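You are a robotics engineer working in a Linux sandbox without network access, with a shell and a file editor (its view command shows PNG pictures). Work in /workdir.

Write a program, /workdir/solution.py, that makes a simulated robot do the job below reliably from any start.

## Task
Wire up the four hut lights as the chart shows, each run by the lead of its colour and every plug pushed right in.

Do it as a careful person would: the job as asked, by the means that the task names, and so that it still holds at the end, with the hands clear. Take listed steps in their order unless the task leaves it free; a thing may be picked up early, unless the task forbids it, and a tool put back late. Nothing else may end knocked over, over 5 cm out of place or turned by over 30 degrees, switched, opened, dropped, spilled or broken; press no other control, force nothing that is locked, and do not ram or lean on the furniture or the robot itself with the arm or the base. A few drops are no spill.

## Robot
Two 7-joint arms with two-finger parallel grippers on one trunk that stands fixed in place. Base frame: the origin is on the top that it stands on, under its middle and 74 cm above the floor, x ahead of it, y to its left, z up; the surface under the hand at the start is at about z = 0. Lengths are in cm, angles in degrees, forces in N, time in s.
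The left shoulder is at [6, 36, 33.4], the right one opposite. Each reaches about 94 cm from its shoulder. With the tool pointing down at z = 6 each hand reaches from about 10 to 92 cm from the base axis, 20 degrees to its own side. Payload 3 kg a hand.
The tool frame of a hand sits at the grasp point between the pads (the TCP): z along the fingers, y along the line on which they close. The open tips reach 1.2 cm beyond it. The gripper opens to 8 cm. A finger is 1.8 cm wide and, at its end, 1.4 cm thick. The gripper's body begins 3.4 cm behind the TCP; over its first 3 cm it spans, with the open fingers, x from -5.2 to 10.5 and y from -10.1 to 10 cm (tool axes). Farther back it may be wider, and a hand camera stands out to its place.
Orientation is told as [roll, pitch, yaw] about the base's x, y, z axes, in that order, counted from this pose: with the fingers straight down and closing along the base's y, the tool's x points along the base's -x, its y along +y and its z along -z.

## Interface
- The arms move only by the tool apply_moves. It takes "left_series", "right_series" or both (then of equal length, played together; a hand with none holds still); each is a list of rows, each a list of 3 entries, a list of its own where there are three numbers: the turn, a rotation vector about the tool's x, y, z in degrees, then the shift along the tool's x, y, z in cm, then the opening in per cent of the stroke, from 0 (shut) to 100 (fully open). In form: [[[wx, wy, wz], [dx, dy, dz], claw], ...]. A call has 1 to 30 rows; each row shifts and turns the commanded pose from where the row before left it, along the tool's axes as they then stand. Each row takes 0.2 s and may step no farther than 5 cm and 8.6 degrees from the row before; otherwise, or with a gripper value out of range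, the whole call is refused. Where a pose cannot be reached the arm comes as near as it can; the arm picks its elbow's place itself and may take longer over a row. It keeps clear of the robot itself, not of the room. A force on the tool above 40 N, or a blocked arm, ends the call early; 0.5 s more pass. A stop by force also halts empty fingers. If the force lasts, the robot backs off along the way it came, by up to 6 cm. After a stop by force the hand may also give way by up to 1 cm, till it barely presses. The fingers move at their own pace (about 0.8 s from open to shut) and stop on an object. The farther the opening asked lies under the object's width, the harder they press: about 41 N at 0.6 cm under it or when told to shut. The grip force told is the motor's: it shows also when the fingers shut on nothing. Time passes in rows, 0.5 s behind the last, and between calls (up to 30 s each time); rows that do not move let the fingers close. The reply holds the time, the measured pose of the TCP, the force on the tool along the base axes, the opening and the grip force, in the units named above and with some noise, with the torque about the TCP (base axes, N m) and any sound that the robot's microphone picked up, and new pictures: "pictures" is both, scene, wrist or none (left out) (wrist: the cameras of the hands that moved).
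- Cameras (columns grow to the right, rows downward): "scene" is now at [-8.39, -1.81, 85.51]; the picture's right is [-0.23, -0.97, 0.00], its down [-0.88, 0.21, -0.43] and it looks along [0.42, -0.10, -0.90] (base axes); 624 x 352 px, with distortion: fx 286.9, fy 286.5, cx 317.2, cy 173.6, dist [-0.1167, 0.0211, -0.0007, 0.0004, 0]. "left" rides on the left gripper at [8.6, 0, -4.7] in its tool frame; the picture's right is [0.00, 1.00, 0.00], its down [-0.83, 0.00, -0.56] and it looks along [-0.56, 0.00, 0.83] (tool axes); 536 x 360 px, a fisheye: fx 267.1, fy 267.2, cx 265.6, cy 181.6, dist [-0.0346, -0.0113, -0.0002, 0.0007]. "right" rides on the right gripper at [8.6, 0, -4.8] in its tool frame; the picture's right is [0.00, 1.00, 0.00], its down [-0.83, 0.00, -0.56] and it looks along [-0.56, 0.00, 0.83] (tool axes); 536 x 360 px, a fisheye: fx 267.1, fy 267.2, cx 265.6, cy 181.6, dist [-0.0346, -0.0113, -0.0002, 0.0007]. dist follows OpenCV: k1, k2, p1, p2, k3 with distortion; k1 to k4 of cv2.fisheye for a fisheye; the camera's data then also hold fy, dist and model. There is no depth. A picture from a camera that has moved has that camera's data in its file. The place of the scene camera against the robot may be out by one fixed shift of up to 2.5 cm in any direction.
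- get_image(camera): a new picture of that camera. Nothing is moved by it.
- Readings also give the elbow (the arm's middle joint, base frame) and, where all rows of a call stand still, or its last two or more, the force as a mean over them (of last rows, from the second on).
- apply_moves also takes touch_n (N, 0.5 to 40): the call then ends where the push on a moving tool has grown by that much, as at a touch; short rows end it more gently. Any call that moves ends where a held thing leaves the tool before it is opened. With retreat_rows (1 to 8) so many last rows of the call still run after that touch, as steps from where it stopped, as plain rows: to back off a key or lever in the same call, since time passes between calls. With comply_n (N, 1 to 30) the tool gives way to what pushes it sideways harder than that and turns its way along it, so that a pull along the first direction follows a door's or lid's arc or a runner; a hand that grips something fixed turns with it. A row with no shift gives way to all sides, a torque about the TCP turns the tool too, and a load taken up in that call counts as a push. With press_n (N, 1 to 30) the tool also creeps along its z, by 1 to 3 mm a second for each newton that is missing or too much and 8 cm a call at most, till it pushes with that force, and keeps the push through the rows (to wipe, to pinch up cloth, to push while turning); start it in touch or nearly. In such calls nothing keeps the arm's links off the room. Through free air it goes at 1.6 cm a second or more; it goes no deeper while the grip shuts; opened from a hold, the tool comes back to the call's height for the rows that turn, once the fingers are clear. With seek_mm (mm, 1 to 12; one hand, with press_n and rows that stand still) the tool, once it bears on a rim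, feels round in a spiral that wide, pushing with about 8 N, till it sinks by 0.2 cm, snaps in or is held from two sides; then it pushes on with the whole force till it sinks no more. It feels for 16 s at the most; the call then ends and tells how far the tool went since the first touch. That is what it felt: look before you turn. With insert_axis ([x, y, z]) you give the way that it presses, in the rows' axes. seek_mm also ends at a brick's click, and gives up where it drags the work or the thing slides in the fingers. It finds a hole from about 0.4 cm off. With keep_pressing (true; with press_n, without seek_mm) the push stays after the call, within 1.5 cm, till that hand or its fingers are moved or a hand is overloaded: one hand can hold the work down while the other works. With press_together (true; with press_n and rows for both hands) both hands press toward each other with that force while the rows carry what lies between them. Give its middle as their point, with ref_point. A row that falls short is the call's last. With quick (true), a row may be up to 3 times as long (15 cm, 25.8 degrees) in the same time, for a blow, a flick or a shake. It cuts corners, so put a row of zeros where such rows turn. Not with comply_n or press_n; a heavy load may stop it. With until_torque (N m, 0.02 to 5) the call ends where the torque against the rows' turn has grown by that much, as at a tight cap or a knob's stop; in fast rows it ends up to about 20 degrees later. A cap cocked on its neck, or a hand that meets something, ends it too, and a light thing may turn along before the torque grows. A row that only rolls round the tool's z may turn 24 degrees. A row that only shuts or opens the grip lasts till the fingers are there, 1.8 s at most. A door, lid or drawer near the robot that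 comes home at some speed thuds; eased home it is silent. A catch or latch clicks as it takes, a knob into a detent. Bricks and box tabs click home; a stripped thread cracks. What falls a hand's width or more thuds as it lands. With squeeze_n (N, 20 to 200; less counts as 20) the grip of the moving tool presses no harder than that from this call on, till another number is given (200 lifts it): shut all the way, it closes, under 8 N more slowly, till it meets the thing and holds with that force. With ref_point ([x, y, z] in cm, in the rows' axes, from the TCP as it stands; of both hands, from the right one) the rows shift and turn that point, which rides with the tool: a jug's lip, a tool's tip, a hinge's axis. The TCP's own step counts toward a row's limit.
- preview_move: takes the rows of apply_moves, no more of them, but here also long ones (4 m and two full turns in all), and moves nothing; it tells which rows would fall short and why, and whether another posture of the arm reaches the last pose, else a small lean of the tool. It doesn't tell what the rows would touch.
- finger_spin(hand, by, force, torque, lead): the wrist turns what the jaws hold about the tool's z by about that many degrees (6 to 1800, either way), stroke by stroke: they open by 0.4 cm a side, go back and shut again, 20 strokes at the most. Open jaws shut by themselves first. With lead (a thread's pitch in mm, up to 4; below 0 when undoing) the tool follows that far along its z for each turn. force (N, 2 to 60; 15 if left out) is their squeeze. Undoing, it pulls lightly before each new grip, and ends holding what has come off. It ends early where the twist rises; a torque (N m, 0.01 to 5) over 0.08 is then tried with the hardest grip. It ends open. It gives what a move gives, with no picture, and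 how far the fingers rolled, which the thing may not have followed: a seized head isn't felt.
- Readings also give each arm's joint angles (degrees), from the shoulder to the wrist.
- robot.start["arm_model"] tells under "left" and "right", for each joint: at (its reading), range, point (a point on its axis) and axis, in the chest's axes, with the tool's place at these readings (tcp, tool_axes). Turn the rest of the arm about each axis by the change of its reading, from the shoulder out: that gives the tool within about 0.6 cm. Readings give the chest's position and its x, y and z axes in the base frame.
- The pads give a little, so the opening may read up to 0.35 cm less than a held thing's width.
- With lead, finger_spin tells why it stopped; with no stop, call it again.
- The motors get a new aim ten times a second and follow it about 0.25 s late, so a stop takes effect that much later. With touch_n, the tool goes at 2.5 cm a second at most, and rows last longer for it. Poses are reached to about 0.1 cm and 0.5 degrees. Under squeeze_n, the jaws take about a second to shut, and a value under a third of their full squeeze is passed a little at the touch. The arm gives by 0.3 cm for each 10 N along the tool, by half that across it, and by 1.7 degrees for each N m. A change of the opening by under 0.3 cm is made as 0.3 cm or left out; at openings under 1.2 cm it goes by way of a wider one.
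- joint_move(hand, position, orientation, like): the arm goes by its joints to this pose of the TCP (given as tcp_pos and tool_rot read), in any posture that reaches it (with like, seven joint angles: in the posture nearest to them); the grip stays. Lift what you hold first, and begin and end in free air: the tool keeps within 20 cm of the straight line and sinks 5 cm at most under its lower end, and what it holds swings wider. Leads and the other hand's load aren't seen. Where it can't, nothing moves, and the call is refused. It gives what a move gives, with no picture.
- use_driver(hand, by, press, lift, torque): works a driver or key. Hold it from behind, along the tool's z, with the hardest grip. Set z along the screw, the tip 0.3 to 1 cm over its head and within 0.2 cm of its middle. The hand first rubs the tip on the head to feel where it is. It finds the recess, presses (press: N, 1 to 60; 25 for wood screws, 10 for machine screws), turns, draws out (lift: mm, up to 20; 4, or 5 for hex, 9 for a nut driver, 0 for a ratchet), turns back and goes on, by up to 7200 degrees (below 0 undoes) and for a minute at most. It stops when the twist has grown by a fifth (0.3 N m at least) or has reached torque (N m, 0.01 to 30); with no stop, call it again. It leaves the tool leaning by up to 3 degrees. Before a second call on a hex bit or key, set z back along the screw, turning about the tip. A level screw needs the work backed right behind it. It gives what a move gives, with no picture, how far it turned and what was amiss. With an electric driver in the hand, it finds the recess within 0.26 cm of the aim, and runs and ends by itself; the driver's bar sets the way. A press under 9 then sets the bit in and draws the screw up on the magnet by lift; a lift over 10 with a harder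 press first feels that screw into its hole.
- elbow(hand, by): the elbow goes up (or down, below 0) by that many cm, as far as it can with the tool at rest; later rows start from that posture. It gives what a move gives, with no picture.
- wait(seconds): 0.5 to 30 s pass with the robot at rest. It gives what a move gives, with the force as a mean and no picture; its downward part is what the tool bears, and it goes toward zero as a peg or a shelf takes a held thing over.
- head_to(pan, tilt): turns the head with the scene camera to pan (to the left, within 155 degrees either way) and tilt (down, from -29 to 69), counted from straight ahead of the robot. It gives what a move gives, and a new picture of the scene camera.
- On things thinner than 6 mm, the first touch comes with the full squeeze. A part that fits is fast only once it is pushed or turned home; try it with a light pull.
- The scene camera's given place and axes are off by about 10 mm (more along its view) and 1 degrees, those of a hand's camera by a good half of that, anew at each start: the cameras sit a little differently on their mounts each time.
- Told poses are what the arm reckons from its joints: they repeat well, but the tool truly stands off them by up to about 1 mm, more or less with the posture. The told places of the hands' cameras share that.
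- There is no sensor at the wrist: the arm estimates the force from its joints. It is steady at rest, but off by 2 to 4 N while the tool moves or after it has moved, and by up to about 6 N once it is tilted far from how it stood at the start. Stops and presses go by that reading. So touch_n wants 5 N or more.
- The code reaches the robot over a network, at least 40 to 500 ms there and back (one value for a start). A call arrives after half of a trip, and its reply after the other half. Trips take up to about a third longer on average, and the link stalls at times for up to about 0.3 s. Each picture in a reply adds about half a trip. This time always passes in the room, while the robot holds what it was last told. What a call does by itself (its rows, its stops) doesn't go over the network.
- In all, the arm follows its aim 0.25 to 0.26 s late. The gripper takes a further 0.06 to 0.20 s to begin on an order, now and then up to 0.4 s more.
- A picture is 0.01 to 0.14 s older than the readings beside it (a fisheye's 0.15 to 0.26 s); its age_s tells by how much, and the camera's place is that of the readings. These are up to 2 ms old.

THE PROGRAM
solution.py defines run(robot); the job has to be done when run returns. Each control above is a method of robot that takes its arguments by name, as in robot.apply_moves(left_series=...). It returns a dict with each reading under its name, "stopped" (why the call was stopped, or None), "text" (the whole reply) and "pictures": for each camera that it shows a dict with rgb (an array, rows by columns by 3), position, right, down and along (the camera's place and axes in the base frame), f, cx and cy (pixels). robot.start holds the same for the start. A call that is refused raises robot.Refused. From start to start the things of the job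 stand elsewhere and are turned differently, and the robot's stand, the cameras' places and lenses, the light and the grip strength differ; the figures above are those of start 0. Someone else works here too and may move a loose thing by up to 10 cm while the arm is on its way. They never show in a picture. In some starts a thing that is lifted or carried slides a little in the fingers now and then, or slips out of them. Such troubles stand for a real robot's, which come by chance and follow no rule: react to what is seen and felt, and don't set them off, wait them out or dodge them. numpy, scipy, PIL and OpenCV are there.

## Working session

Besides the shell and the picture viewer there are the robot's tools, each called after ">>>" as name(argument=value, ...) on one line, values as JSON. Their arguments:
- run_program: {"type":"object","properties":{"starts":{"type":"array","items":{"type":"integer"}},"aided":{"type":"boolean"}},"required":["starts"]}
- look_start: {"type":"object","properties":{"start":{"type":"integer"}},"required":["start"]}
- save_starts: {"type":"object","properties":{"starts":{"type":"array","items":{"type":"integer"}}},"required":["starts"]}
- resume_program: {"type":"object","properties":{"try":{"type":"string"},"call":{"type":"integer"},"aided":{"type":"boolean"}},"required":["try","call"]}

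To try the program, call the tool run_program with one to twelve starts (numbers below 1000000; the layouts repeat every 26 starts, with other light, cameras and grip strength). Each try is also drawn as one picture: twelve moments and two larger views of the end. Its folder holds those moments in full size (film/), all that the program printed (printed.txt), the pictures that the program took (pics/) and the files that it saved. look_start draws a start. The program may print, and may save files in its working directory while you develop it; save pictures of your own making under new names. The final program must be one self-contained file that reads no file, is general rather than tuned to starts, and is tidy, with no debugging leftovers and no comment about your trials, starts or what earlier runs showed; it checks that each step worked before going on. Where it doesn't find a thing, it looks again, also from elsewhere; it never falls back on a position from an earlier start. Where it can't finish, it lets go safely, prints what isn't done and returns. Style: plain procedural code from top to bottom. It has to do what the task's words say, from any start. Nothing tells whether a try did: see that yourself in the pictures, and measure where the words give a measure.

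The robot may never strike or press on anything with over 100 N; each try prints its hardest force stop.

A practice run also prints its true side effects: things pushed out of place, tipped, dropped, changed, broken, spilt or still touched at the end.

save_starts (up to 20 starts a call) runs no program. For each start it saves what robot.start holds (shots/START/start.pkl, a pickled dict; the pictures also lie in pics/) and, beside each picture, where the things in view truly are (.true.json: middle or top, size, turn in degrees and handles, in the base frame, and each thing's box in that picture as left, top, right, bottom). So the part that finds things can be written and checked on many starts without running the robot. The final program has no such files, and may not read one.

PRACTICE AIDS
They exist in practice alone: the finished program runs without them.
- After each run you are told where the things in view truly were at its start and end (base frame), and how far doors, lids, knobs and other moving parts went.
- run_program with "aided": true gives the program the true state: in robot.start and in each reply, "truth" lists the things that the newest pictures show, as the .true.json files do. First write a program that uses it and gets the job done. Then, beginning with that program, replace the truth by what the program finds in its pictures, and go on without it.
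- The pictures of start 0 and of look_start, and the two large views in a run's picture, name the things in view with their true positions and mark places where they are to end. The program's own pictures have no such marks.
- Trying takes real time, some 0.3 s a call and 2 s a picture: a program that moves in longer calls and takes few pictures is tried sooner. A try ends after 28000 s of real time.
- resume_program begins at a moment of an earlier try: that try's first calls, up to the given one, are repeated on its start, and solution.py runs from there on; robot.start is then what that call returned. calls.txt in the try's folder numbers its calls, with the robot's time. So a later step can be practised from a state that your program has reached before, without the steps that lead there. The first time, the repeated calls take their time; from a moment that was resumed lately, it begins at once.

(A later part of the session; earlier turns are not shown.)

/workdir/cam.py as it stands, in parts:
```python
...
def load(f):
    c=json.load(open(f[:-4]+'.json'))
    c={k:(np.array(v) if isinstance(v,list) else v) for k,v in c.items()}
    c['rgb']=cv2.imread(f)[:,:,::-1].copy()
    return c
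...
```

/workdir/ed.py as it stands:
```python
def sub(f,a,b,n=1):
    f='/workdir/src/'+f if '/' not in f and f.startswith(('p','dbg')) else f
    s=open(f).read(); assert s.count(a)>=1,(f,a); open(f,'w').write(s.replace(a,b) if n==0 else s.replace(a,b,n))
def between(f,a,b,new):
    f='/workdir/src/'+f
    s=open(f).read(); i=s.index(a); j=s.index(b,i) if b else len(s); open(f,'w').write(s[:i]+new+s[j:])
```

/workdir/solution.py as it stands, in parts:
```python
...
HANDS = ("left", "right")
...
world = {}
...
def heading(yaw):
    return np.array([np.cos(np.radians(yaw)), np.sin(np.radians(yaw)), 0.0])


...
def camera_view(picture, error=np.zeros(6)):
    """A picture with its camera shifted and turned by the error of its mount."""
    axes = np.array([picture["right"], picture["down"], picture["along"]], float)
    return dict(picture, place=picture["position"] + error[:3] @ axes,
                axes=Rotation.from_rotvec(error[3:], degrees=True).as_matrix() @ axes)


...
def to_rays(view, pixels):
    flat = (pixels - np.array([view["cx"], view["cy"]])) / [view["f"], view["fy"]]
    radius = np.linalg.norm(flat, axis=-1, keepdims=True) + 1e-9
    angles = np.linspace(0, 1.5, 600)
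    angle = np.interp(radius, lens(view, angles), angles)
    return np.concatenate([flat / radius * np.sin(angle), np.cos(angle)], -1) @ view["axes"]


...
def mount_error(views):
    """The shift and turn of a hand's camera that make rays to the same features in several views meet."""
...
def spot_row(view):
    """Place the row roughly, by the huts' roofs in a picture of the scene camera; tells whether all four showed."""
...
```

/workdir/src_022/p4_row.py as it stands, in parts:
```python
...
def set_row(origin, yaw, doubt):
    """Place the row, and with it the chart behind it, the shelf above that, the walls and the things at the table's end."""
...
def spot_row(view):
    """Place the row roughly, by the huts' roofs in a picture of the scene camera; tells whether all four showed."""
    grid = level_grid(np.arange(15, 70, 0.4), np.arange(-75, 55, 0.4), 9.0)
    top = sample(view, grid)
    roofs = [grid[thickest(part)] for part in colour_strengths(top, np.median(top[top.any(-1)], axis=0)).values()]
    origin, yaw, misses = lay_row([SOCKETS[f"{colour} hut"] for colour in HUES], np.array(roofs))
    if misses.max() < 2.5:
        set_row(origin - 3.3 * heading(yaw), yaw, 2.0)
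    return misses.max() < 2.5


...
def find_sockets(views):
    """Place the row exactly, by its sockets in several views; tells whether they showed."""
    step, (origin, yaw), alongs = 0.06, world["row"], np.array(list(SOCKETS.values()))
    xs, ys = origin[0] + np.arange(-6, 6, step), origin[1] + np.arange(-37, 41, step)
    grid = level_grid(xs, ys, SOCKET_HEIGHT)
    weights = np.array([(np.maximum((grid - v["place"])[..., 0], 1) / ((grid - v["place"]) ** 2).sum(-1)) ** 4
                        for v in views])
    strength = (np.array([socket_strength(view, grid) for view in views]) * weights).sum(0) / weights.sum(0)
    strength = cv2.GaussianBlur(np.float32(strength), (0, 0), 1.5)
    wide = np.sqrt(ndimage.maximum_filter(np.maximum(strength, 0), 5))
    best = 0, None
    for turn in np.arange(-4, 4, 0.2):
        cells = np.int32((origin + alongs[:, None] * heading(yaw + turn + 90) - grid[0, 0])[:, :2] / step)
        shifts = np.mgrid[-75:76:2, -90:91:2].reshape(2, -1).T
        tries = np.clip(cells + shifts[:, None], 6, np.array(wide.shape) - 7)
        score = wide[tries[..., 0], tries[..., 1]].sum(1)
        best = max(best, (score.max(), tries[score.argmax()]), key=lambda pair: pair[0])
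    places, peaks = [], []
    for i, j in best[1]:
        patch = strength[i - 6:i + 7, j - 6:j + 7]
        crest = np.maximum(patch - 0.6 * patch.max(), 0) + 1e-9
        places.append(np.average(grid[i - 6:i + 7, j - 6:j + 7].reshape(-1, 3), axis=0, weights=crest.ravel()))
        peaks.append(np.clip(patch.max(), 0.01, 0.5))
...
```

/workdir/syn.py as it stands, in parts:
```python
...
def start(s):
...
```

>>> run_program(starts=[219,221,222,229,230,232,216,227])

```text
start 219: the program ran to its end; ended at 277 s after 169 calls; force stops 0; side effects: none; picture: runs/027_start219/film.png
truly, at the start (base frame, cm): black lead middle [27.7, -19.5, 0.3]; black plug middle [28.1, 7.1, 0.7], turned -2.0 degrees; black plug middle [27.3, -46.1, 0.7], turned 180.0 degrees; yellow lead middle [37.1, -9.4, 0.3]; yellow plug middle [37.0, 17.2, 0.7], turned -17.0 degrees; yellow plug middle [37.1, -36.0, 0.7], turned -121.0 degrees; blue lead middle [34.5, -18.4, 0.3]; blue plug middle [35.7, 8.2, 0.7], turned -21.0 degrees; blue plug middle [33.1, -45.0, 0.7], turned -50.0 degrees; red lead middle [22.6, -1.1, 0.3]; red plug middle [28.4, 24.9, 0.7], turned -31.0 degrees; red plug middle [16.8, -27.0, 0.7], turned 44.0 degrees; green lead middle [19.2, -12.1, 0.3]; green plug middle [22.0, 14.4, 0.7], turned -13.0 degrees; green plug middle [16.5, -38.6, 0.7], turned -179.0 degrees; wiring chart middle [58.3, -8.7, 13.3], turned -92.0 degrees
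truly, at the end (base frame, cm): black lead middle [27.7, -19.5, 0.3]; black plug middle [28.1, 7.1, 0.7], turned -2.0 degrees; black plug middle [27.3, -46.1, 0.7], turned 180.0 degrees; yellow lead middle [37.1, -9.4, 0.3]; yellow plug middle [37.0, 17.2, 0.7], turned -17.0 degrees; yellow plug middle [37.1, -36.0, 0.7], turned -121.0 degrees; blue lead middle [34.5, -18.4, 0.3]; blue plug middle [35.7, 8.2, 0.7], turned -21.0 degrees; blue plug middle [33.1, -45.0, 0.7], turned -50.0 degrees; red lead middle [22.6, -1.1, 0.3]; red plug middle [28.4, 24.9, 0.7], turned -31.0 degrees; red plug middle [16.8, -27.0, 0.7], turned 44.0 degrees; green lead middle [19.2, -12.1, 0.3]; green plug middle [22.0, 14.4, 0.7], turned -13.0 degrees; green plug middle [16.5, -38.6, 0.7], turned -179.0 degrees
Had to stop: the sockets do not show well enough.
Not done: no plug is in red hut, yellow hut, cells, IN, 1, 2, 3, 4, green hut, blue hut.

start 221: the program ran to its end; ended at 250 s after 170 calls; force stops 0; side effects: none; picture: runs/027_start221/film.png
truly, at the start (base frame, cm): black lead middle [28.2, -24.5, 0.3]; black plug middle [26.8, 2.1, 0.7], turned 14.0 degrees; black plug middle [29.5, -51.1, 0.7], turned -176.0 degrees; yellow lead middle [36.0, -23.1, 0.3]; yellow plug middle [38.3, 3.3, 0.7], turned -16.0 degrees; yellow plug middle [36.3, -49.8, 0.7], turned -175.0 degrees; blue lead middle [33.4, -12.3, 0.3]; blue plug middle [35.9, 14.2, 0.7], turned -167.0 degrees; blue plug middle [30.8, -38.8, 0.7], turned -25.0 degrees; red lead middle [26.7, -13.3, 0.3]; red plug middle [29.9, 13.1, 0.7], turned -12.0 degrees; red plug middle [24.9, -39.9, 0.7], turned -1.0 degrees; green lead middle [20.6, -29.4, 0.3]; green plug middle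 [16.9, -3.0, 0.7], turned 2.0 degrees; green plug middle [24.5, -55.7, 0.7], turned -165.0 degrees; wiring chart middle [58.3, -12.7, 13.3], turned -93.0 degrees
truly, at the end (base frame, cm): black lead middle [28.2, -24.5, 0.3]; black plug middle [26.8, 2.1, 0.7], turned 14.0 degrees; black plug middle [29.5, -51.1, 0.7], turned -176.0 degrees; yellow lead middle [36.0, -23.1, 0.3]; yellow plug middle [38.3, 3.3, 0.7], turned -16.0 degrees; yellow plug middle [36.3, -49.8, 0.7], turned -175.0 degrees; blue lead middle [33.4, -12.3, 0.3]; blue plug middle [35.9, 14.2, 0.7], turned -167.0 degrees; blue plug middle [30.8, -38.8, 0.7], turned -25.0 degrees; red lead middle [26.7, -13.3, 0.3]; red plug middle [29.9, 13.1, 0.7], turned -12.0 degrees; red plug middle [24.9, -39.9, 0.7], turned -1.0 degrees; green lead middle [20.6, -29.4, 0.3]; green plug middle [16.9, -3.0, 0.7], turned 2.0 degrees; green plug middle [24.5, -55.7, 0.7], turned -165.0 degrees
Had to stop: the sockets do not show well enough.
Not done: no plug is in red hut, yellow hut, cells, IN, 1, 2, 3, 4, green hut, blue hut.

start 222: the program ran to its end; ended at 1435 s after 800 calls; force stops 0; side effects: none; picture: runs/027_start222/film.png
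truly, at the start (base frame, cm): black lead middle [28.7, -21.1, 0.3]; black plug middle [22.6, 4.1, 0.7], turned 32.0 degrees; black plug middle [29.1, -47.6, 0.7], turned -179.0 degrees; yellow lead middle [34.1, -26.8, 0.3]; yellow plug middle [33.3, -0.2, 0.7], turned -44.0 degrees; yellow plug middle [34.7, -53.4, 0.7], turned -47.0 degrees; blue lead middle [31.0, -4.8, 0.4]; blue plug middle [26.4, 21.2, 0.7], turned 3.0 degrees; blue plug middle [35.8, -31.0, 0.7], turned -177.0 degrees; red lead middle [28.4, -6.3, 0.3]; red plug middle [32.2, 20.0, 0.7], turned -13.0 degrees; red plug middle [24.7, -32.6, 0.7], turned -14.0 degrees; green lead middle [19.4, -16.1, 0.3]; green plug middle [21.9, 10.3, 0.7], turned -174.0 degrees; green plug middle [17.2, -42.7, 0.7], turned -170.0 degrees; wiring chart middle [62.2, -15.7, 13.3], turned -90.0 degrees
truly, at the end (base frame, cm): black lead middle [24.9, -3.9, 0.9]; black plug middle [38.1, -3.0, 2.6], turned -91.0 degrees; black plug middle [38.1, -10.5, 2.6], turned -89.0 degrees; yellow lead middle [24.8, -4.0, 1.0]; yellow plug middle [38.1, 6.0, 2.6], turned 91.0 degrees; yellow plug middle [38.1, -14.5, 2.6], turned -94.0 degrees; blue lead middle [26.0, -33.1, 1.3]; blue plug middle [38.1, -18.5, 2.6], turned 22.0 degrees; blue plug middle [38.1, -48.5, 2.6], turned 86.0 degrees; red lead middle [28.0, -3.8, 1.5]; red plug middle [38.1, 15.0, 2.6], turned -52.0 degrees; red plug middle [38.1, -22.5, 2.6], turned -98.0 degrees; green lead middle [24.3, -32.4, 0.9]; green plug middle [38.1, -26.5, 2.6], turned 90.0 degrees; green plug middle [38.1, -38.5, 2.6], turned -88.0 degrees
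All ten plugs are pushed right in.

start 229: the program ran to its end; ended at 1071 s after 625 calls; force stops 0; side effects: none; picture: runs/027_start229/film.png
truly, at the start (base frame, cm): black lead middle [27.2, -30.8, 0.3]; black plug middle [28.1, -4.2, 0.7], turned -3.0 degrees; black plug middle [26.4, -57.4, 0.7], turned 179.0 degrees; yellow lead middle [36.1, -21.6, 0.3]; yellow plug middle [35.4, 5.1, 0.7], turned -21.0 degrees; yellow plug middle [36.8, -48.2, 0.7], turned -148.0 degrees; blue lead middle [32.3, -12.9, 0.3]; blue plug middle [28.5, 13.5, 0.7], turned -139.0 degrees; blue plug middle [34.6, -39.4, 0.7], turned -17.0 degrees; red lead middle [21.7, -21.3, 0.3]; red plug middle [25.1, 5.1, 0.7], turned -177.0 degrees; red plug middle [18.3, -47.7, 0.7], turned 23.0 degrees; green lead middle [19.3, -31.5, 0.3]; green plug middle [20.0, -4.9, 0.7], turned -8.0 degrees; green plug middle [18.9, -58.1, 0.7], turned -175.0 degrees; wiring chart middle [60.5, -10.1, 13.3], turned -89.0 degrees
truly, at the end (base frame, cm): black lead middle [24.6, -5.8, 0.9]; black plug middle [38.1, -3.0, 2.6], turned 88.0 degrees; black plug middle [38.1, -10.5, 2.6], turned 89.0 degrees; yellow lead middle [24.8, -3.9, 0.9]; yellow plug middle [38.1, 6.0, 2.6], turned 91.0 degrees; yellow plug middle [38.1, -14.5, 2.6], turned 92.0 degrees; blue lead middle [26.1, -33.6, 1.1]; blue plug middle [38.1, -18.5, 2.6], turned 84.0 degrees; blue plug middle [38.1, -48.5, 2.6], turned 93.0 degrees; red lead middle [27.9, -3.6, 1.4]; red plug middle [38.1, 15.0, 2.6], turned 86.0 degrees; red plug middle [38.1, -22.5, 2.6], turned 94.0 degrees; green lead middle [24.4, -31.8, 0.9]; green plug middle [38.1, -26.5, 2.6], turned 60.0 degrees;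 green plug middle [38.1, -38.5, 2.6], turned 89.0 degrees
All ten plugs are pushed right in.

start 230: the program ran to its end; ended at 897 s after 580 calls; force stops 0; side effects: none; picture: runs/027_start230/film.png
truly, at the start (base frame, cm): black lead middle [36.9, -12.8, 0.3]; black plug middle [36.7, 13.7, 0.7], turned -1.0 degrees; black plug middle [36.8, -39.2, 0.7], turned -171.0 degrees; yellow lead middle [37.3, -30.1, 0.3]; yellow plug middle [34.2, -3.7, 0.7], turned 0.0 degrees; yellow plug middle [41.1, -56.4, 0.7], turned -168.0 degrees; blue lead middle [32.3, -6.6, 0.3]; blue plug middle [32.7, 20.0, 0.7], turned -24.0 degrees; blue plug middle [31.7, -33.3, 0.7], turned -39.0 degrees; red lead middle [28.7, -8.4, 0.3]; red plug middle [28.7, 18.2, 0.7], turned -8.0 degrees; red plug middle [28.8, -35.0, 0.7], turned -10.0 degrees; green lead middle [20.8, -18.5, 0.3]; green plug middle [18.3, 8.1, 0.7], turned 0.0 degrees; green plug middle [23.4, -45.0, 0.7], turned -168.0 degrees; wiring chart middle [62.2, -3.7, 13.3], turned -91.0 degrees
truly, at the end (base frame, cm): black lead middle [24.7, 0.1, 0.9]; black plug middle [38.1, 2.0, 2.7], turned 85.0 degrees; black plug middle [38.1, -5.5, 2.6], turned 98.0 degrees; yellow lead middle [24.9, 1.8, 1.0]; yellow plug middle [38.1, 11.0, 2.6], turned 90.0 degrees; yellow plug middle [38.1, -9.5, 2.6], turned 90.0 degrees; blue lead middle [26.1, -28.5, 1.1]; blue plug middle [38.1, -13.5, 2.6], turned 85.0 degrees; blue plug middle [38.1, -43.5, 2.6], turned -85.0 degrees; red lead middle [27.9, 1.1, 1.4]; red plug middle [38.1, 20.0, 2.6], turned 85.0 degrees; red plug middle [38.1, -17.5, 2.6], turned -139.0 degrees; green lead middle [24.3, -27.9, 0.9]; green plug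 middle [38.1, -21.5, 2.6], turned 90.0 degrees; green plug middle [38.1, -33.5, 2.6], turned 88.0 degrees
All ten plugs are pushed right in.

start 232: the program ran to its end; ended at 1104 s after 621 calls; force stops 1, the hardest at 40 N; side effects: none; picture: runs/027_start232/film.png
truly, at the start (base frame, cm): black lead middle [36.4, -9.9, 0.3]; black plug middle [36.5, 16.7, 0.7], turned -1.0 degrees; black plug middle [36.5, -36.6, 0.7], turned -179.0 degrees; yellow lead middle [30.7, -19.1, 0.3]; yellow plug middle [34.7, 7.3, 0.7], turned -20.0 degrees; yellow plug middle [26.7, -45.4, 0.7], turned -156.0 degrees; blue lead middle [30.3, -2.9, 0.4]; blue plug middle [29.9, 22.9, 0.7], turned 161.0 degrees; blue plug middle [33.1, -29.0, 0.7], turned 15.0 degrees; red lead middle [28.9, -0.9, 0.3]; red plug middle [34.7, 24.9, 0.7], turned -11.0 degrees; red plug middle [20.0, -25.7, 0.7], turned 126.0 degrees; green lead middle [23.3, -12.6, 0.3]; green plug middle [21.4, 14.0, 0.7], turned -1.0 degrees; green plug middle [25.5, -39.1, 0.7], turned -170.0 degrees; wiring chart middle [60.6, -22.9, 13.3], turned -86.0 degrees
truly, at the end (base frame, cm): black lead middle [24.9, -1.0, 0.9]; black plug middle [38.1, 2.0, 2.7], turned 89.0 degrees; black plug middle [38.1, -5.5, 2.6], turned 90.0 degrees; yellow lead middle [24.8, 1.0, 1.0]; yellow plug middle [38.1, 11.0, 2.6], turned -94.0 degrees; yellow plug middle [38.1, -9.5, 2.6], turned -91.0 degrees; blue lead middle [26.1, -30.3, 1.2]; blue plug middle [38.1, -13.5, 2.6], turned -90.0 degrees; blue plug middle [38.1, -43.5, 2.5], turned -90.0 degrees; red lead middle [27.9, 1.1, 1.4]; red plug middle [38.1, 20.0, 2.6], turned 95.0 degrees; red plug middle [38.1, -17.5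, 2.6], turned 95.0 degrees; green lead middle [24.3, -27.3, 0.8]; green plug middle [38.1, -21.5, 2.6], turned 90.0 degrees; green plug middle [38.1, -33.5, 2.5], turned -35.0 degrees
All ten plugs are pushed right in.

start 216: the program ran to its end; ended at 2153 s after 1143 calls; force stops 2, the hardest at 40 N; side effects: none; picture: runs/027_start216/film.png
truly, at the start (base frame, cm): black lead middle [36.5, -6.1, 0.3]; black plug middle [36.7, 20.3, 0.7], turned 1.0 degrees; black plug middle [35.4, -32.0, 0.7], turned -165.0 degrees; yellow lead middle [36.2, -20.6, 0.3]; yellow plug middle [33.6, 5.7, 0.7], turned 180.0 degrees; yellow plug middle [38.7, -47.1, 0.7], turned 2.0 degrees; blue lead middle [30.0, -2.1, 0.3]; blue plug middle [28.9, 24.5, 0.7], turned -16.0 degrees; blue plug middle [31.0, -28.7, 0.7], turned -45.0 degrees; red lead middle [24.0, -1.9, 0.3]; red plug middle [24.6, 24.7, 0.7], turned -9.0 degrees; red plug middle [23.5, -28.5, 0.7], turned -11.0 degrees; green lead middle [17.4, -3.6, 0.3]; green plug middle [16.3, 23.0, 0.7], turned -3.0 degrees; green plug middle [18.7, -30.2, 0.7], turned -171.0 degrees; wiring chart middle [60.8, -12.0, 13.3], turned -88.0 degrees
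truly, at the end (base frame, cm): black lead middle [25.7, 3.7, 0.8]; black plug middle [38.1, 7.0, 2.5], turned -92.0 degrees; black plug middle [38.1, -0.5, 2.6], turned 89.0 degrees; yellow lead middle [25.0, 7.0, 0.9]; yellow plug middle [38.1, 16.0, 2.6], turned 93.0 degrees; yellow plug middle [38.1, -4.5, 2.6], turned 91.0 degrees; blue lead middle [26.2, -23.0, 1.1]; blue plug middle [38.1, -8.5, 2.6], turned 89.0 degrees; blue plug middle [38.1, -38.5, 2.6], turned -90.0 degrees; red lead middle [28.0, 6.3, 1.3]; red plug middle [38.1, 25.0, 2.6], turned 91.0 degrees; red plug middle [38.1, -12.5, 2.6], turned 138.0 degrees; green lead middle [24.4, -22.3, 0.9]; green plug middle [38.1, -16.5, 2.6], turned 91.0 degrees; green plug middle [38.1, -28.5, 2.6], turned -90.0 degrees
All ten plugs are pushed right in.

start 227: the program ran to its end; ended at 1098 s after 614 calls; force stops 0; side effects: none; picture: runs/027_start227/film.png
truly, at the start (base frame, cm): black lead middle [26.4, -16.9, 0.3]; black plug middle [27.2, 9.7, 0.7], turned -2.0 degrees; black plug middle [25.8, -43.5, 0.7], turned 179.0 degrees; yellow lead middle [35.7, -17.8, 0.3]; yellow plug middle [34.9, 8.8, 0.7], turned -15.0 degrees; yellow plug middle [36.6, -44.4, 0.7], turned -123.0 degrees; blue lead middle [29.6, -1.8, 0.3]; blue plug middle [29.5, 24.8, 0.7], turned -21.0 degrees; blue plug middle [29.6, -28.4, 0.7], turned -50.0 degrees; red lead middle [20.5, -3.1, 0.3]; red plug middle [17.2, 23.1, 0.7], turned -176.0 degrees; red plug middle [24.5, -29.2, 0.7], turned 5.0 degrees; green lead middle [20.2, -12.4, 0.3]; green plug middle [22.7, 14.0, 0.7], turned -1.0 degrees; wiring chart middle [60.7, -11.1, 13.3], turned -97.0 degrees
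truly, at the end (base frame, cm): black lead middle [24.7, 5.0, 0.9]; black plug middle [38.1, 7.0, 2.6], turned -82.0 degrees; black plug middle [38.1, -0.5, 2.6], turned -92.0 degrees; yellow lead middle [24.8, 6.8, 1.0]; yellow plug middle [38.1, 16.0, 2.6], turned 89.0 degrees; yellow plug middle [38.1, -4.5, 2.6], turned 92.0 degrees; blue lead middle [26.1, -23.0, 1.1]; blue plug middle [38.1, -8.5, 2.6], turned 87.0 degrees; blue plug middle [38.1, -38.5, 2.6], turned -92.0 degrees; red lead middle [27.9, 6.1, 1.4]; red plug middle [38.1, 25.0, 2.6], turned 87.0 degrees; red plug middle [38.1, -12.5, 2.6], turned 120.0 degrees; green lead middle [24.3, -22.3, 0.8]; green plug middle [38.1, -16.5, 2.6], turned 90.0 degrees; green plug middle [38.1, -28.5, 2.6], turned 64.0 degrees
All ten plugs are pushed right in.
```

```bash
cd /workdir; for s in 219 221; do echo == $s; grep -v refused runs/027_start$s/log.txt | cut -c1-220; ls runs/027_start$s | head -20; done; for s in 222 229 230 232 216 227; do grep -h " row \[\| mount \| chart " runs/027_start$s/log.txt | cut -c1-200; done
```

```text
== 219
85 mount [ 0.1  -0.17 -0.43 -0.33 -0.42 -0.19] 933 0.23
85 mount [-0.39 -0.27  0.57 -0.35  0.08 -0.18] 960 0.18
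85 row [ 40.65 -13.62   0.  ] 2.62 [0.22 0.38 0.23 0.17 0.5  0.38 0.01 0.09 0.01 0.01] [0.37 0.18 0.5  0.28 0.08 0.2  0.37 0.51 0.55 0.75]
164 mount [ 0.11 -0.16 -0.43 -0.35 -0.36 -0.14] 5410 0.23
164 mount [-0.37 -0.25  0.56 -0.37  0.12 -0.2 ] 5189 0.19
164 row [ 40.59 -13.6    0.  ] 2.58 [0.23 0.42 0.26 0.11 0.44 0.32 0.01 0.05 0.01 0.01] [0.4  0.15 0.45 0.4  0.18 0.26 0.4  0.6  0.62 0.83]
229 follow off left [  1.5  -1.1  33.8 142.6   6.3  43.9  30.5] 0
251 mount [ 0.09 -0.18 -0.44 -0.31 -0.39 -0.16] 11809 0.25
251 mount [-0.38 -0.24  0.57 -0.42  0.11 -0.17] 10172 0.21
251 row [ 40.6  -13.52   0.  ] 2.5 [0.22 0.38 0.23 0.08 0.36 0.29 0.01 0.01 0.01 0.01] [0.34 0.12 0.46 0.42 0.1  0.12 0.2  0.61 0.58 0.8 ]
calls.txt
d000_ready.pkl
d001_ready.pkl
d002_ready.pkl
film
film.png
log.txt
pics
printed.txt
solution.py
== 221
72 mount [-0.31 -0.43  0.04  0.57 -0.75  0.55] 1064 0.18
72 mount [-0.51 -0.34  0.46  0.37  0.12  0.31] 1025 0.19
72 row [ 40.32 -18.53   0.  ] 2.12 [0.31 0.5  0.4  0.5  0.44 0.5  0.1  0.03 0.01 0.01] [0.36 0.06 0.31 0.53 0.28 0.28 0.23 0.72 0.75 1.1 ]
145 mount [-0.31 -0.47  0.07  0.64 -0.75  0.51] 5846 0.17
145 mount [-0.51 -0.36  0.47  0.45  0.09  0.34] 5739 0.2
145 row [ 40.31 -18.56   0.  ] 2.14 [0.29 0.5  0.45 0.5  0.42 0.5  0.08 0.02 0.01 0.01] [0.38 0.08 0.29 0.52 0.3  0.29 0.21 0.73 0.76 1.11]
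223 mount [-0.32 -0.47  0.06  0.64 -0.78  0.49] 12773 0.18
223 mount [-0.54 -0.35  0.48  0.45  0.04  0.35] 11571 0.2
223 row [ 40.23 -18.51   0.  ] 1.89 [0.29 0.5  0.4  0.5  0.34 0.41 0.11 0.01 0.01 0.01] [0.3  0.03 0.28 0.47 0.34 0.29 0.22 0.48 0.92 1.31]
calls.txt
d000_ready.pkl
d001_ready.pkl
d002_ready.pkl
film
film.png
log.txt
pics
printed.txt
solution.py
82 mount [ 0.25  0.6  -0.03  0.28 -0.06 -0.08] 1014 0.19
82 mount [-0.17 -0.4   0.92 -0.14 -0.25  0.11] 1502 0.17
82 row [ 39.48 -18.33   0.  ] 0.03 [0.28 0.5  0.29 0.5  0.5  0.5  0.5  0.5  0.1  0.18] [0.02 0.02 0.04 0.03 0.02 0.01 0.02 0.02 0.09 0.2 ]
92 chart ['yellow', 'blue', 'red', 'green'] [0.1, 0.105, 0.1] [0.59, 0.63, 0.47, 0.67] [0.02, 0.05, 0.0, 0.14]
74 mount [ 0.15  0.25  0.59 -0.04 -0.58 -0.56] 892 0.17
74 mount [ 0.02 -0.03  0.62  0.11  0.34 -0.08] 1341 0.15
74 row [ 39.54 -18.51   0.  ] 0.16 [0.25 0.5  0.25 0.5  0.5  0.5  0.5  0.5  0.1  0.15] [0.06 0.04 0.05 0.02 0.01 0.02 0.04 0.06 0.05 0.09]
83 chart ['yellow', 'blue', 'red', 'green'] [0.1, 0.105, 0.1] [0.58, 0.63, 0.48, 0.68] [0.02, 0.06, 0.0, 0.16]
69 mount [-0.15 -0.77 -0.33  0.08 -0.07  0.7 ] 818 0.19
69 mount [ 0.25 -0.59  0.49 -0.41 -0.28 -0.62] 1438 0.21
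69 row [ 39.53 -13.5    0.  ] 0.05 [0.39 0.5  0.5  0.5  0.5  0.5  0.5  0.5  0.16 0.1 ] [0.04 0.02 0.05 0.01 0.01 0.01 0.   0.01 0.08 0.05]
78 chart ['yellow', 'blue', 'red', 'green'] [0.095, 0.1, 0.105] [0.59, 0.6, 0.48, 0.67] [0.0, 0.05, 0.01, 0.15]
77 mount [ 0.36 -0.09 -0.16  0.76  0.24 -0.14] 1091 0.17
77 mount [ 0.19 -0.21 -0.15  0.    0.57  0.29] 1321 0.18
77 row [ 39.53 -13.56   0.  ] 0.1 [0.29 0.5  0.27 0.5  0.5  0.5  0.5  0.5  0.16 0.13] [0.04 0.01 0.03 0.02 0.01 0.01 0.03 0.02 0.03 0.01]
87 chart ['yellow', 'blue', 'red', 'green'] [0.105, 0.1, 0.1] [0.56, 0.64, 0.43, 0.66] [0.0, 0.04, 0.01, 0.17]
70 mount [-0.31  0.08  0.19  0.44  0.08  0.4 ] 837 0.15
70 mount [ 0.34 -0.71 -0.19  1.04  0.05 -0.17] 1157 0.22
70 row [39.49 -8.43  0.  ] -0.01 [0.37 0.5  0.5  0.5  0.5  0.5  0.5  0.5  0.13 0.05] [0.03 0.04 0.02 0.   0.01 0.01 0.01 0.03 0.09 0.24]
78 chart ['yellow', 'blue', 'red', 'green'] [0.11, 0.1, 0.105] [0.59, 0.69, 0.47, 0.68] [0.03, 0.08, 0.01, 0.18]
89 mount [-0.1   0.96  0.28 -0.05 -0.38  0.05] 959 0.16
89 mount [-0.11 -0.01  0.24  0.3  -0.63  0.12] 1391 0.2
89 row [39.41 -8.44  0.  ] 0.14 [0.17 0.47 0.27 0.5  0.5  0.5  0.5  0.5  0.14 0.06] [0.11 0.08 0.06 0.03 0.03 0.04 0.04 0.06 0.08 0.11]
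99 chart ['yellow', 'blue', 'red', 'green'] [0.1, 0.105, 0.105] [0.58, 0.65, 0.49, 0.69] [0.01, 0.06, 0.0, 0.16]
```

```bash
cd /workdir && cat > /tmp/r1.py <<'EOF'
import pickle,sys,glob
sys.path.insert(0,'/workdir')
from solution import *
for d in sorted(glob.glob('runs/02[2-7]_start*')):
    f=glob.glob(d+'/d000_ready.pkl')
    if f:
        views,w=pickle.load(open(f[0],'rb'))
        print(d,w['row'],len(views['left']),len(views['right']))
EOF
python /tmp/r1.py; ls runs/027_start219/pics | head -5; ls shots | head -40
```

```text
runs/022_start107 (array([ 39.91, -15.82,   0.  ]), 0.4085461055368569) 7 7
runs/022_start134 (array([ 42.9, -12.9,   0. ]), 1.4210854715202004e-14) 7 7
runs/022_start139 (array([35.87, -9.51,  0.  ]), 1.8756473115715409) 7 7
runs/022_start147 (array([ 38.19, -10.59,   0.  ]), -0.24565210233535595) 7 7
runs/023_start9 (array([35.68, -9.47,  0.  ]), -0.48593492247994163) 7 7
runs/024_start158 (array([ 42.13, -14.45,   0.  ]), 0.8056163520846411) 7 7
runs/024_start165 (array([36.01, -6.61,  0.  ]), 0.16903576985947666) 7 7
runs/024_start174 (array([ 43.91, -13.32,   0.  ]), 0.4011567632949209) 7 7
runs/024_start181 (array([31.79, -7.39,  0.  ]), -0.24565210233537016) 7 7
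runs/025_start181 (array([31.79, -7.39,  0.  ]), -0.24565210233537016) 7 7
runs/026_start181 (array([31.79, -7.39,  0.  ]), -0.24565210233537016) 7 7
runs/027_start216 (array([40.53, -8.85,  0.  ]), 0.8171046125595609) 7 7
runs/027_start219 (array([ 45.11, -12.52,   0.  ]), 0.3983932823930587) 7 7
runs/027_start221 (array([ 44.93, -18.85,   0.  ]), 0.8171046125595609) 7 7
runs/027_start222 (array([ 40.9, -19.6,   0. ]), 0.0) 7 7
runs/027_start227 (array([39.58, -7.66,  0.  ]), -0.6495927927790746) 7 7
runs/027_start229 (array([ 42.5, -17.8,   0. ]), 0.0) 7 7
runs/027_start230 (array([ 39.54, -12.27,   0.  ]), 1.2343526305271695) 7 7
runs/027_start232 (array([ 42.31, -14.52,   0.  ]), 0.40448695176287686) 7 7
000_left.json
000_left.png
000_right.json
000_right.png
000_scene.json
0
1
10
107
11
113
114
12
122
13
14
15
16
17
18
19
2
20
21
22
23
24
25
3
4
5
6
7
8
9
```

```bash
cd /workdir && python -c "print(*range(300,320))" >/dev/null; ls shots/107 shots/107/pics; python - <<'EOF'
import json
t=json.load(open('/workdir/shots/107/pics/000_scene.true.json'))
print(str(t)[:600])
EOF
```

```text
shots/107:
pics
start.pkl

shots/107/pics:
000_left.json
000_left.png
000_left.true.json
000_right.json
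000_right.png
000_right.true.json
000_scene.json
000_scene.png
000_scene.true.json
{'time_s': 0.0, 'things': [{'name': 'black lead', 'centre': [29.5, -13.7, 0.7], 'corners': [[26.4, 10.3, 0.7], [28.7, -37.8, 0.8], [28.7, -37.8, 0.8], [26.4, 10.3, 0.7]], 'top_z': 1.1, 'box': [280, 200, 431, 225]}, {'name': 'black plug', 'centre': [26.2, 12.5, 0.7], 'size': [1.4, 1.4, 4.6], 'yaw': -174.0, 'tilt': 90, 'foot_top_z': [-0.3, 1.6], 'box': [266, 222, 280, 228]}, {'name': 'black plug', 'centre': [28.4, -39.9, 0.7], 'size': [1.4, 1.4, 4.6], 'yaw': -7.0, 'tilt': 87, 'foot_top_z': [-0.3, 1.8], 'box': [431, 205, 445, 210]}, {'name': 'yellow lead', 'centre': [30.5, -18.1, 0.3], 'corners':
```

>>> save_starts(starts=[900,901,902,903,904,905,906,907,908,909,910,911,912,913,914,915,916,917,918,919])

```text
shots/900: start.pkl, pics/000_scene.true.json, pics/000_right.true.json, pics/000_left.true.json
shots/901: start.pkl, pics/000_scene.true.json, pics/000_right.true.json, pics/000_left.true.json
shots/902: start.pkl, pics/000_scene.true.json, pics/000_right.true.json, pics/000_left.true.json
shots/903: start.pkl, pics/000_scene.true.json, pics/000_right.true.json, pics/000_left.true.json
shots/904: start.pkl, pics/000_scene.true.json, pics/000_right.true.json, pics/000_left.true.json
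shots/905: start.pkl, pics/000_scene.true.json, pics/000_right.true.json, pics/000_left.true.json
shots/906: start.pkl, pics/000_scene.true.json, pics/000_right.true.json, pics/000_left.true.json
shots/907: start.pkl, pics/000_scene.true.json, pics/000_right.true.json, pics/000_left.true.json
shots/908: start.pkl, pics/000_scene.true.json, pics/000_right.true.json, pics/000_left.true.json
shots/909: start.pkl, pics/000_scene.true.json, pics/000_right.true.json, pics/000_left.true.json
shots/910: start.pkl, pics/000_scene.true.json, pics/000_right.true.json, pics/000_left.true.json
shots/911: start.pkl, pics/000_scene.true.json, pics/000_right.true.json, pics/000_left.true.json
shots/912: start.pkl, pics/000_scene.true.json, pics/000_right.true.json, pics/000_left.true.json
shots/913: start.pkl, pics/000_scene.true.json, pics/000_right.true.json, pics/000_left.true.json
shots/914: start.pkl, pics/000_scene.true.json, pics/000_right.true.json, pics/000_left.true.json
shots/915: start.pkl, pics/000_scene.true.json, pics/000_right.true.json, pics/000_left.true.json
shots/916: start.pkl, pics/000_scene.true.json, pics/000_right.true.json, pics/000_left.true.json
shots/917: start.pkl, pics/000_scene.true.json, pics/000_right.true.json, pics/000_left.true.json
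shots/918: start.pkl, pics/000_scene.true.json, pics/000_right.true.json, pics/000_left.true.json
shots/919: start.pkl, pics/000_scene.true.json, pics/000_right.true.json, pics/000_left.true.json
```

>>> save_starts(starts=[920,921,922,923,924,925,926,927,928,929,930,931,932,933,934,935,936,937,219,221])

```text
shots/920: start.pkl, pics/000_scene.true.json, pics/000_right.true.json, pics/000_left.true.json
shots/921: start.pkl, pics/000_scene.true.json, pics/000_right.true.json, pics/000_left.true.json
shots/922: start.pkl, pics/000_scene.true.json, pics/000_right.true.json, pics/000_left.true.json
shots/923: start.pkl, pics/000_scene.true.json, pics/000_right.true.json, pics/000_left.true.json
shots/924: start.pkl, pics/000_scene.true.json, pics/000_right.true.json, pics/000_left.true.json
shots/925: start.pkl, pics/000_scene.true.json, pics/000_right.true.json, pics/000_left.true.json
shots/926: start.pkl, pics/000_scene.true.json, pics/000_right.true.json, pics/000_left.true.json
shots/927: start.pkl, pics/000_scene.true.json, pics/000_right.true.json, pics/000_left.true.json
shots/928: start.pkl, pics/000_scene.true.json, pics/000_right.true.json, pics/000_left.true.json
shots/929: start.pkl, pics/000_scene.true.json, pics/000_right.true.json, pics/000_left.true.json
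shots/930: start.pkl, pics/000_scene.true.json, pics/000_right.true.json, pics/000_left.true.json
shots/931: start.pkl, pics/000_scene.true.json, pics/000_right.true.json, pics/000_left.true.json
shots/932: start.pkl, pics/000_scene.true.json, pics/000_right.true.json, pics/000_left.true.json
shots/933: start.pkl, pics/000_scene.true.json, pics/000_right.true.json, pics/000_left.true.json
shots/934: start.pkl, pics/000_scene.true.json, pics/000_right.true.json, pics/000_left.true.json
shots/935: start.pkl, pics/000_scene.true.json, pics/000_right.true.json, pics/000_left.true.json
shots/936: start.pkl, pics/000_scene.true.json, pics/000_right.true.json, pics/000_left.true.json
shots/937: start.pkl, pics/000_scene.true.json, pics/000_right.true.json, pics/000_left.true.json
shots/219: start.pkl, pics/000_scene.true.json, pics/000_right.true.json, pics/000_left.true.json
shots/221: start.pkl, pics/000_scene.true.json, pics/000_right.true.json, pics/000_left.true.json
```

```bash
cd /workdir && cat > ro.py <<'EOF'
import pickle,sys,glob,os
from solution import *
E=[]
for s in sorted(map(int,os.listdir('shots'))):
    st=pickle.load(open(f'shots/{s}/start.pkl','rb'))
    l=s%26
    true=np.array([39.5-5*(l in(9,25)),-13.5+5*(l in(8,19,9,25))-5*(l in(14,21)),0])
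    world.pop('row',None)
    ok=spot_row(camera_view(st['pictures']['scene']))
    if not ok: print(s,'not found'); continue
    e=np.r_[(world['row'][0]-true)[:2],world['row'][1]]
    E.append(e); 
    if abs(e[:2]).max()>3.9: print(s,l,e.round(1),st['pictures']['scene']['position'])
E=np.array(E); print(len(E),E.mean(0),E.std(0),E.min(0),E.max(0))
EOF
python ro.py
```

```text
114 10 [ 4.8 -1.6  1.2] [-8.02 -3.28 86.15]
219 11 [5.6 1.  0.4] [-8.21 -0.22 85.49]
221 13 [ 5.4 -5.3  0.8] [-8.59 -2.75 85.57]
905 21 [4.  0.7 1.9] [-9.13 -4.95 86.01]
906 22 [4.2 2.3 0. ] [-8.31 -2.34 85.67]
912 2 [ 3.9 -2.   1.1] [-8.28 -2.73 85.79]
917 7 [4.1 0.2 0.2] [-8.92 -2.62 85.31]
923 13 [ 2.2 -6.   0. ] [-8.33 -1.83 85.55]
926 16 [4.1 0.6 0.2] [-8.78 -2.28 85.34]
70 [ 1.97 -0.01  0.19] [1.49 1.77 0.62] [-1.37 -6.   -1.28] [5.61 3.66 1.87]
```

```bash
cd /workdir && cat > /tmp/r2.py <<'EOF'
import pickle,sys,glob,os,json
sys.path.insert(0,'/workdir')
from solution import *
E=[]
for s in sorted(map(int,os.listdir('shots'))):
    st=pickle.load(open(f'shots/{s}/start.pkl','rb'))
    v=camera_view(st['pictures']['scene'])
    T=json.load(open(f'shots/{s}/pics/000_scene.true.json'))['things']
    e=[]
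    for t in T:
        if t['name'].endswith('plug'):
            b=t['box']; r=to_rays(v,np.array([(b[0]+b[2])/2,(b[1]+b[3])/2]))
            p=v['place']+r*(0.7-v['place'][2])/r[2]
            e.append(p-t['centre'])
    E.append(np.median(e,0))
E=np.array(E);print(E.mean(0),E.std(0),E.min(0),E.max(0))
EOF
python /tmp/r2.py
```

```text
Traceback (most recent call last):
  File "/tmp/r2.py", line 12, in <module>
    b=t['box']; r=to_rays(v,np.array([(b[0]+b[2])/2,(b[1]+b[3])/2]))
      ~^^^^^^^
KeyError: 'box'
```

```bash
cd /workdir && sed -i "s/if t\['name'\].endswith('plug'):/if t['name'].endswith('plug') and 'box' in t:/" /tmp/r2.py && python /tmp/r2.py
```

```text
[0.63 0.32 0.  ] [1.42 1.42 0.  ] [-3.01 -3.55  0.  ] [4.23 4.02 0.  ]
```

```bash
cd /workdir && cat > /tmp/e3.py <<'EOF'
from ed import *
f='src/p4_row.py'
sub(f,'set_row(origin - 3.3 * heading(yaw), yaw, 2.0)','set_row(origin - 4.8 * heading(yaw), yaw, 2.5)')
sub(f,'origin[0] + np.arange(-6, 6, step), origin[1] + np.arange(-37, 41, step)','origin[0] + np.arange(-10, 10, step), origin[1] + np.arange(-40, 43, step)')
sub(f,'''    best = 0, None
    for turn in np.arange(-4, 4, 0.2):
        cells = np.int32((origin + alongs[:, None] * heading(yaw + turn + 90) - grid[0, 0])[:, :2] / step)
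        shifts = np.mgrid[-75:76:2, -90:91:2].reshape(2, -1).T
''','''    best, shifts = (0, None), np.mgrid[-140:141:2, -140:141:2].reshape(2, -1).T
    for turn in np.arange(-4, 4, 0.2):
        cells = np.int32((origin + alongs[:, None] * heading(yaw + turn + 90) - grid[0, 0])[:, :2] / step)
''')
EOF
PYTHONPATH=. python /tmp/e3.py; sh mk.sh; cat > /tmp/r3.py <<'EOF'
import pickle,sys,glob,time
sys.path.insert(0,'/workdir')
import solution
from solution import *
solution.dbg=lambda *a: L.append(a)
rng=np.random.default_rng(int(sys.argv[1]))
for d in sorted(glob.glob('runs/02[247]_start*'))[int(sys.argv[1])::2]:
    f=glob.glob(d+'/d000_ready.pkl')
    if not f: continue
    L=[]
    views,w=pickle.load(open(f[0],'rb')); world.update(w)
    errors={h:mount_error(views[h]) for h in HANDS}
    V=[camera_view(view, errors[hand]) for hand in HANDS for view in views[hand] if view["along"][0] > 0.4]
    t0=time.process_time()
    ok=find_sockets(V); o=world['row'][0].copy()
    print(d,ok,L[-1][1:],'%.1f'%(time.process_time()-t0))
    for k in range(2):
        set_row(o+np.r_[rng.choice([-7,7]),rng.uniform(-7,7),0],rng.uniform(-2,2),2)
        ok=find_sockets(V); print('    ',ok,L[-1][1:3])
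EOF
(OMP_NUM_THREADS=1 python /tmp/r3.py 0 > /tmp/o0 & OMP_NUM_THREADS=1 python /tmp/r3.py 1 > /tmp/o1; wait); cat /tmp/o0 /tmp/o1 | sed 's/array//g; s/  */ /g; s/, 0. \]/]/' | cut -c1-190
```

```text
runs/022_start107 True (([ 39.42, -13.46]), 0.03, ([0.37, 0.5 , 0.5 , 0.5 , 0.5 , 0.5 , 0.5 , 0.5 , 0.22, 0.14], dtype=float32), ([0.03, 0.03, 0. , 0.01, 0.01, 0.01, 0.01, 0.02, 0.08, 0.09])
 True (([ 39.42, -13.46]), 0.03)
 True (([ 39.42, -13.46]), 0.03)
runs/022_start139 True (([34.42, -8.49]), 0.1, ([0.18, 0.5 , 0.33, 0.5 , 0.5 , 0.5 , 0.5 , 0.5 , 0.12, 0.11], dtype=float32), ([0.03, 0.03, 0.01, 0. , 0.01, 0.01, 0.01, 0.01, 0.02, 0.01])) 2
 True (([34.42, -8.49]), 0.09)
 True (([34.42, -8.49]), 0.1)
runs/024_start158 True (([ 39.43, -13.48]), -0.01, ([0.3 , 0.5 , 0.25, 0.5 , 0.5 , 0.5 , 0.5 , 0.5 , 0.15, 0.11], dtype=float32), ([0.03, 0.02, 0.02, 0.01, 0.01, 0.02, 0.01, 0.01, 0.08, 0.1 
 True (([ 39.43, -13.48]), -0.01)
 True (([ 39.43, -13.48]), -0.01)
runs/024_start174 True (([ 39.42, -13.5 ]), 0.21, ([0.27, 0.5 , 0.26, 0.5 , 0.5 , 0.5 , 0.5 , 0.5 , 0.13, 0.12], dtype=float32), ([0.05, 0.02, 0.03, 0.03, 0.03, 0.03, 0.02, 0.04, 0.11, 0.11]
 True (([ 39.42, -13.5 ]), 0.21)
 True (([ 39.42, -13.5 ]), 0.21)
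runs/027_start216 True (([39.49, -8.43]), -0.01, ([0.37, 0.5 , 0.5 , 0.5 , 0.5 , 0.5 , 0.5 , 0.5 , 0.13, 0.05], dtype=float32), ([0.03, 0.04, 0.02, 0. , 0.01, 0.01, 0.01, 0.03, 0.09, 0.24]))
 True (([39.49, -8.43]), -0.01)
 True (([39.49, -8.43]), -0.01)
runs/027_start221 True (([ 39.46, -18.51]), 0.09, ([0.31, 0.5 , 0.41, 0.5 , 0.5 , 0.5 , 0.5 , 0.5 , 0.1 , 0.08], dtype=float32), ([0.05, 0.03, 0.03, 0.02, 0.01, 0.01, 0.03, 0.05, 0.07, 0.05]
 True (([ 39.46, -18.51]), 0.09)
 True (([ 39.46, -18.51]), 0.09)
runs/027_start227 True (([39.41, -8.44]), 0.14, ([0.18, 0.47, 0.27, 0.5 , 0.5 , 0.5 , 0.5 , 0.5 , 0.14, 0.06], dtype=float32), ([0.11, 0.08, 0.06, 0.03, 0.04, 0.03, 0.04, 0.06, 0.08, 0.1 ]))
 True (([39.41, -8.44]), 0.14)
 True (([39.41, -8.44]), 0.14)
runs/027_start230 True (([ 39.53, -13.5 ]), 0.05, ([0.38, 0.5 , 0.5 , 0.5 , 0.5 , 0.5 , 0.5 , 0.5 , 0.17, 0.1 ], dtype=float32), ([0.04, 0.02, 0.05, 0.01, 0.01, 0.01, 0. , 0.01, 0.08, 0.04])
 True (([ 39.53, -13.5 ]), 0.05)
 True (([ 39.53, -13.5 ]), 0.05)
runs/022_start134 True (([ 39.38, -13.57]), 0.09, ([0.25, 0.5 , 0.24, 0.5 , 0.5 , 0.5 , 0.5 , 0.49, 0.11, 0.08], dtype=float32), ([0.05, 0.01, 0.01, 0.03, 0.03, 0.03, 0.01, 0.03, 0.12, 0.11]
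 True (([ 39.38, -13.57]), 0.09)
 True (([ 39.38, -13.57]), 0.09)
runs/022_start147 True (([ 39.56, -13.51]), 0.19, ([0.26, 0.5 , 0.46, 0.5 , 0.5 , 0.5 , 0.5 , 0.5 , 0.14, 0.11], dtype=float32), ([0.03, 0.02, 0.01, 0. , 0. , 0.03, 0.01, 0.03, 0.06, 0.05]))
 True (([ 39.56, -13.51]), 0.19)
 True (([ 39.56, -13.51]), 0.19)
runs/024_start165 True (([34.47, -8.56]), 0.02, ([0.16, 0.37, 0.26, 0.5 , 0.5 , 0.5 , 0.5 , 0.5 , 0.08, 0.08], dtype=float32), ([0.05, 0.07, 0.06, 0.02, 0.01, 0.02, 0.04, 0.04, 0.05, 0.03]))
 True (([34.47, -8.56]), 0.02)
 True (([34.47, -8.56]), 0.02)
runs/024_start181 True (([34.57, -8.61]), -0.03, ([0.1 , 0.5 , 0.5 , 0.5 , 0.5 , 0.5 , 0.5 , 0.5 , 0.08, 0.09], dtype=float32), ([0.03, 0.02, 0.03, 0.02, 0. , 0.01, 0.02, 0.02, 0.07, 0.11]))
 True (([34.57, -8.61]), -0.04)
 True (([34.57, -8.61]), -0.04)
runs/027_start219 True (([ 39.5 , -13.48]), 0.13, ([0.22, 0.38, 0.23, 0.5 , 0.5 , 0.5 , 0.5 , 0.47, 0.11, 0.09], dtype=float32), ([0.03, 0.02, 0.07, 0.01, 0.02, 0. , 0.01, 0.02, 0.05, 0.13])
 True (([ 39.5 , -13.48]), 0.12)
 True (([ 39.5 , -13.48]), 0.13)
runs/027_start222 True (([ 39.48, -18.33]), 0.03, ([0.28, 0.5 , 0.29, 0.5 , 0.5 , 0.5 , 0.5 , 0.5 , 0.1 , 0.18], dtype=float32), ([0.02, 0.03, 0.04, 0.03, 0.02, 0.01, 0.02, 0.02, 0.08, 0.2 ]
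 True (([ 39.48, -18.33]), 0.03)
 True (([ 39.48, -18.33]), 0.03)
runs/027_start229 True (([ 39.54, -18.51]), 0.16, ([0.25, 0.5 , 0.25, 0.5 , 0.5 , 0.5 , 0.5 , 0.5 , 0.1 , 0.14], dtype=float32), ([0.07, 0.04, 0.05, 0.02, 0.01, 0.02, 0.04, 0.06, 0.06, 0.1 ]
 True (([ 39.54, -18.51]), 0.16)
 True (([ 39.54, -18.51]), 0.16)
runs/027_start232 True (([ 39.53, -13.56]), 0.1, ([0.29, 0.5 , 0.27, 0.5 , 0.5 , 0.5 , 0.5 , 0.5 , 0.15, 0.13], dtype=float32), ([0.04, 0.01, 0.03, 0.02, 0.01, 0.01, 0.03, 0.02, 0.03, 0.01])
 True (([ 39.53, -13.56]), 0.1)
 True (([ 39.53, -13.56]), 0.1)
```

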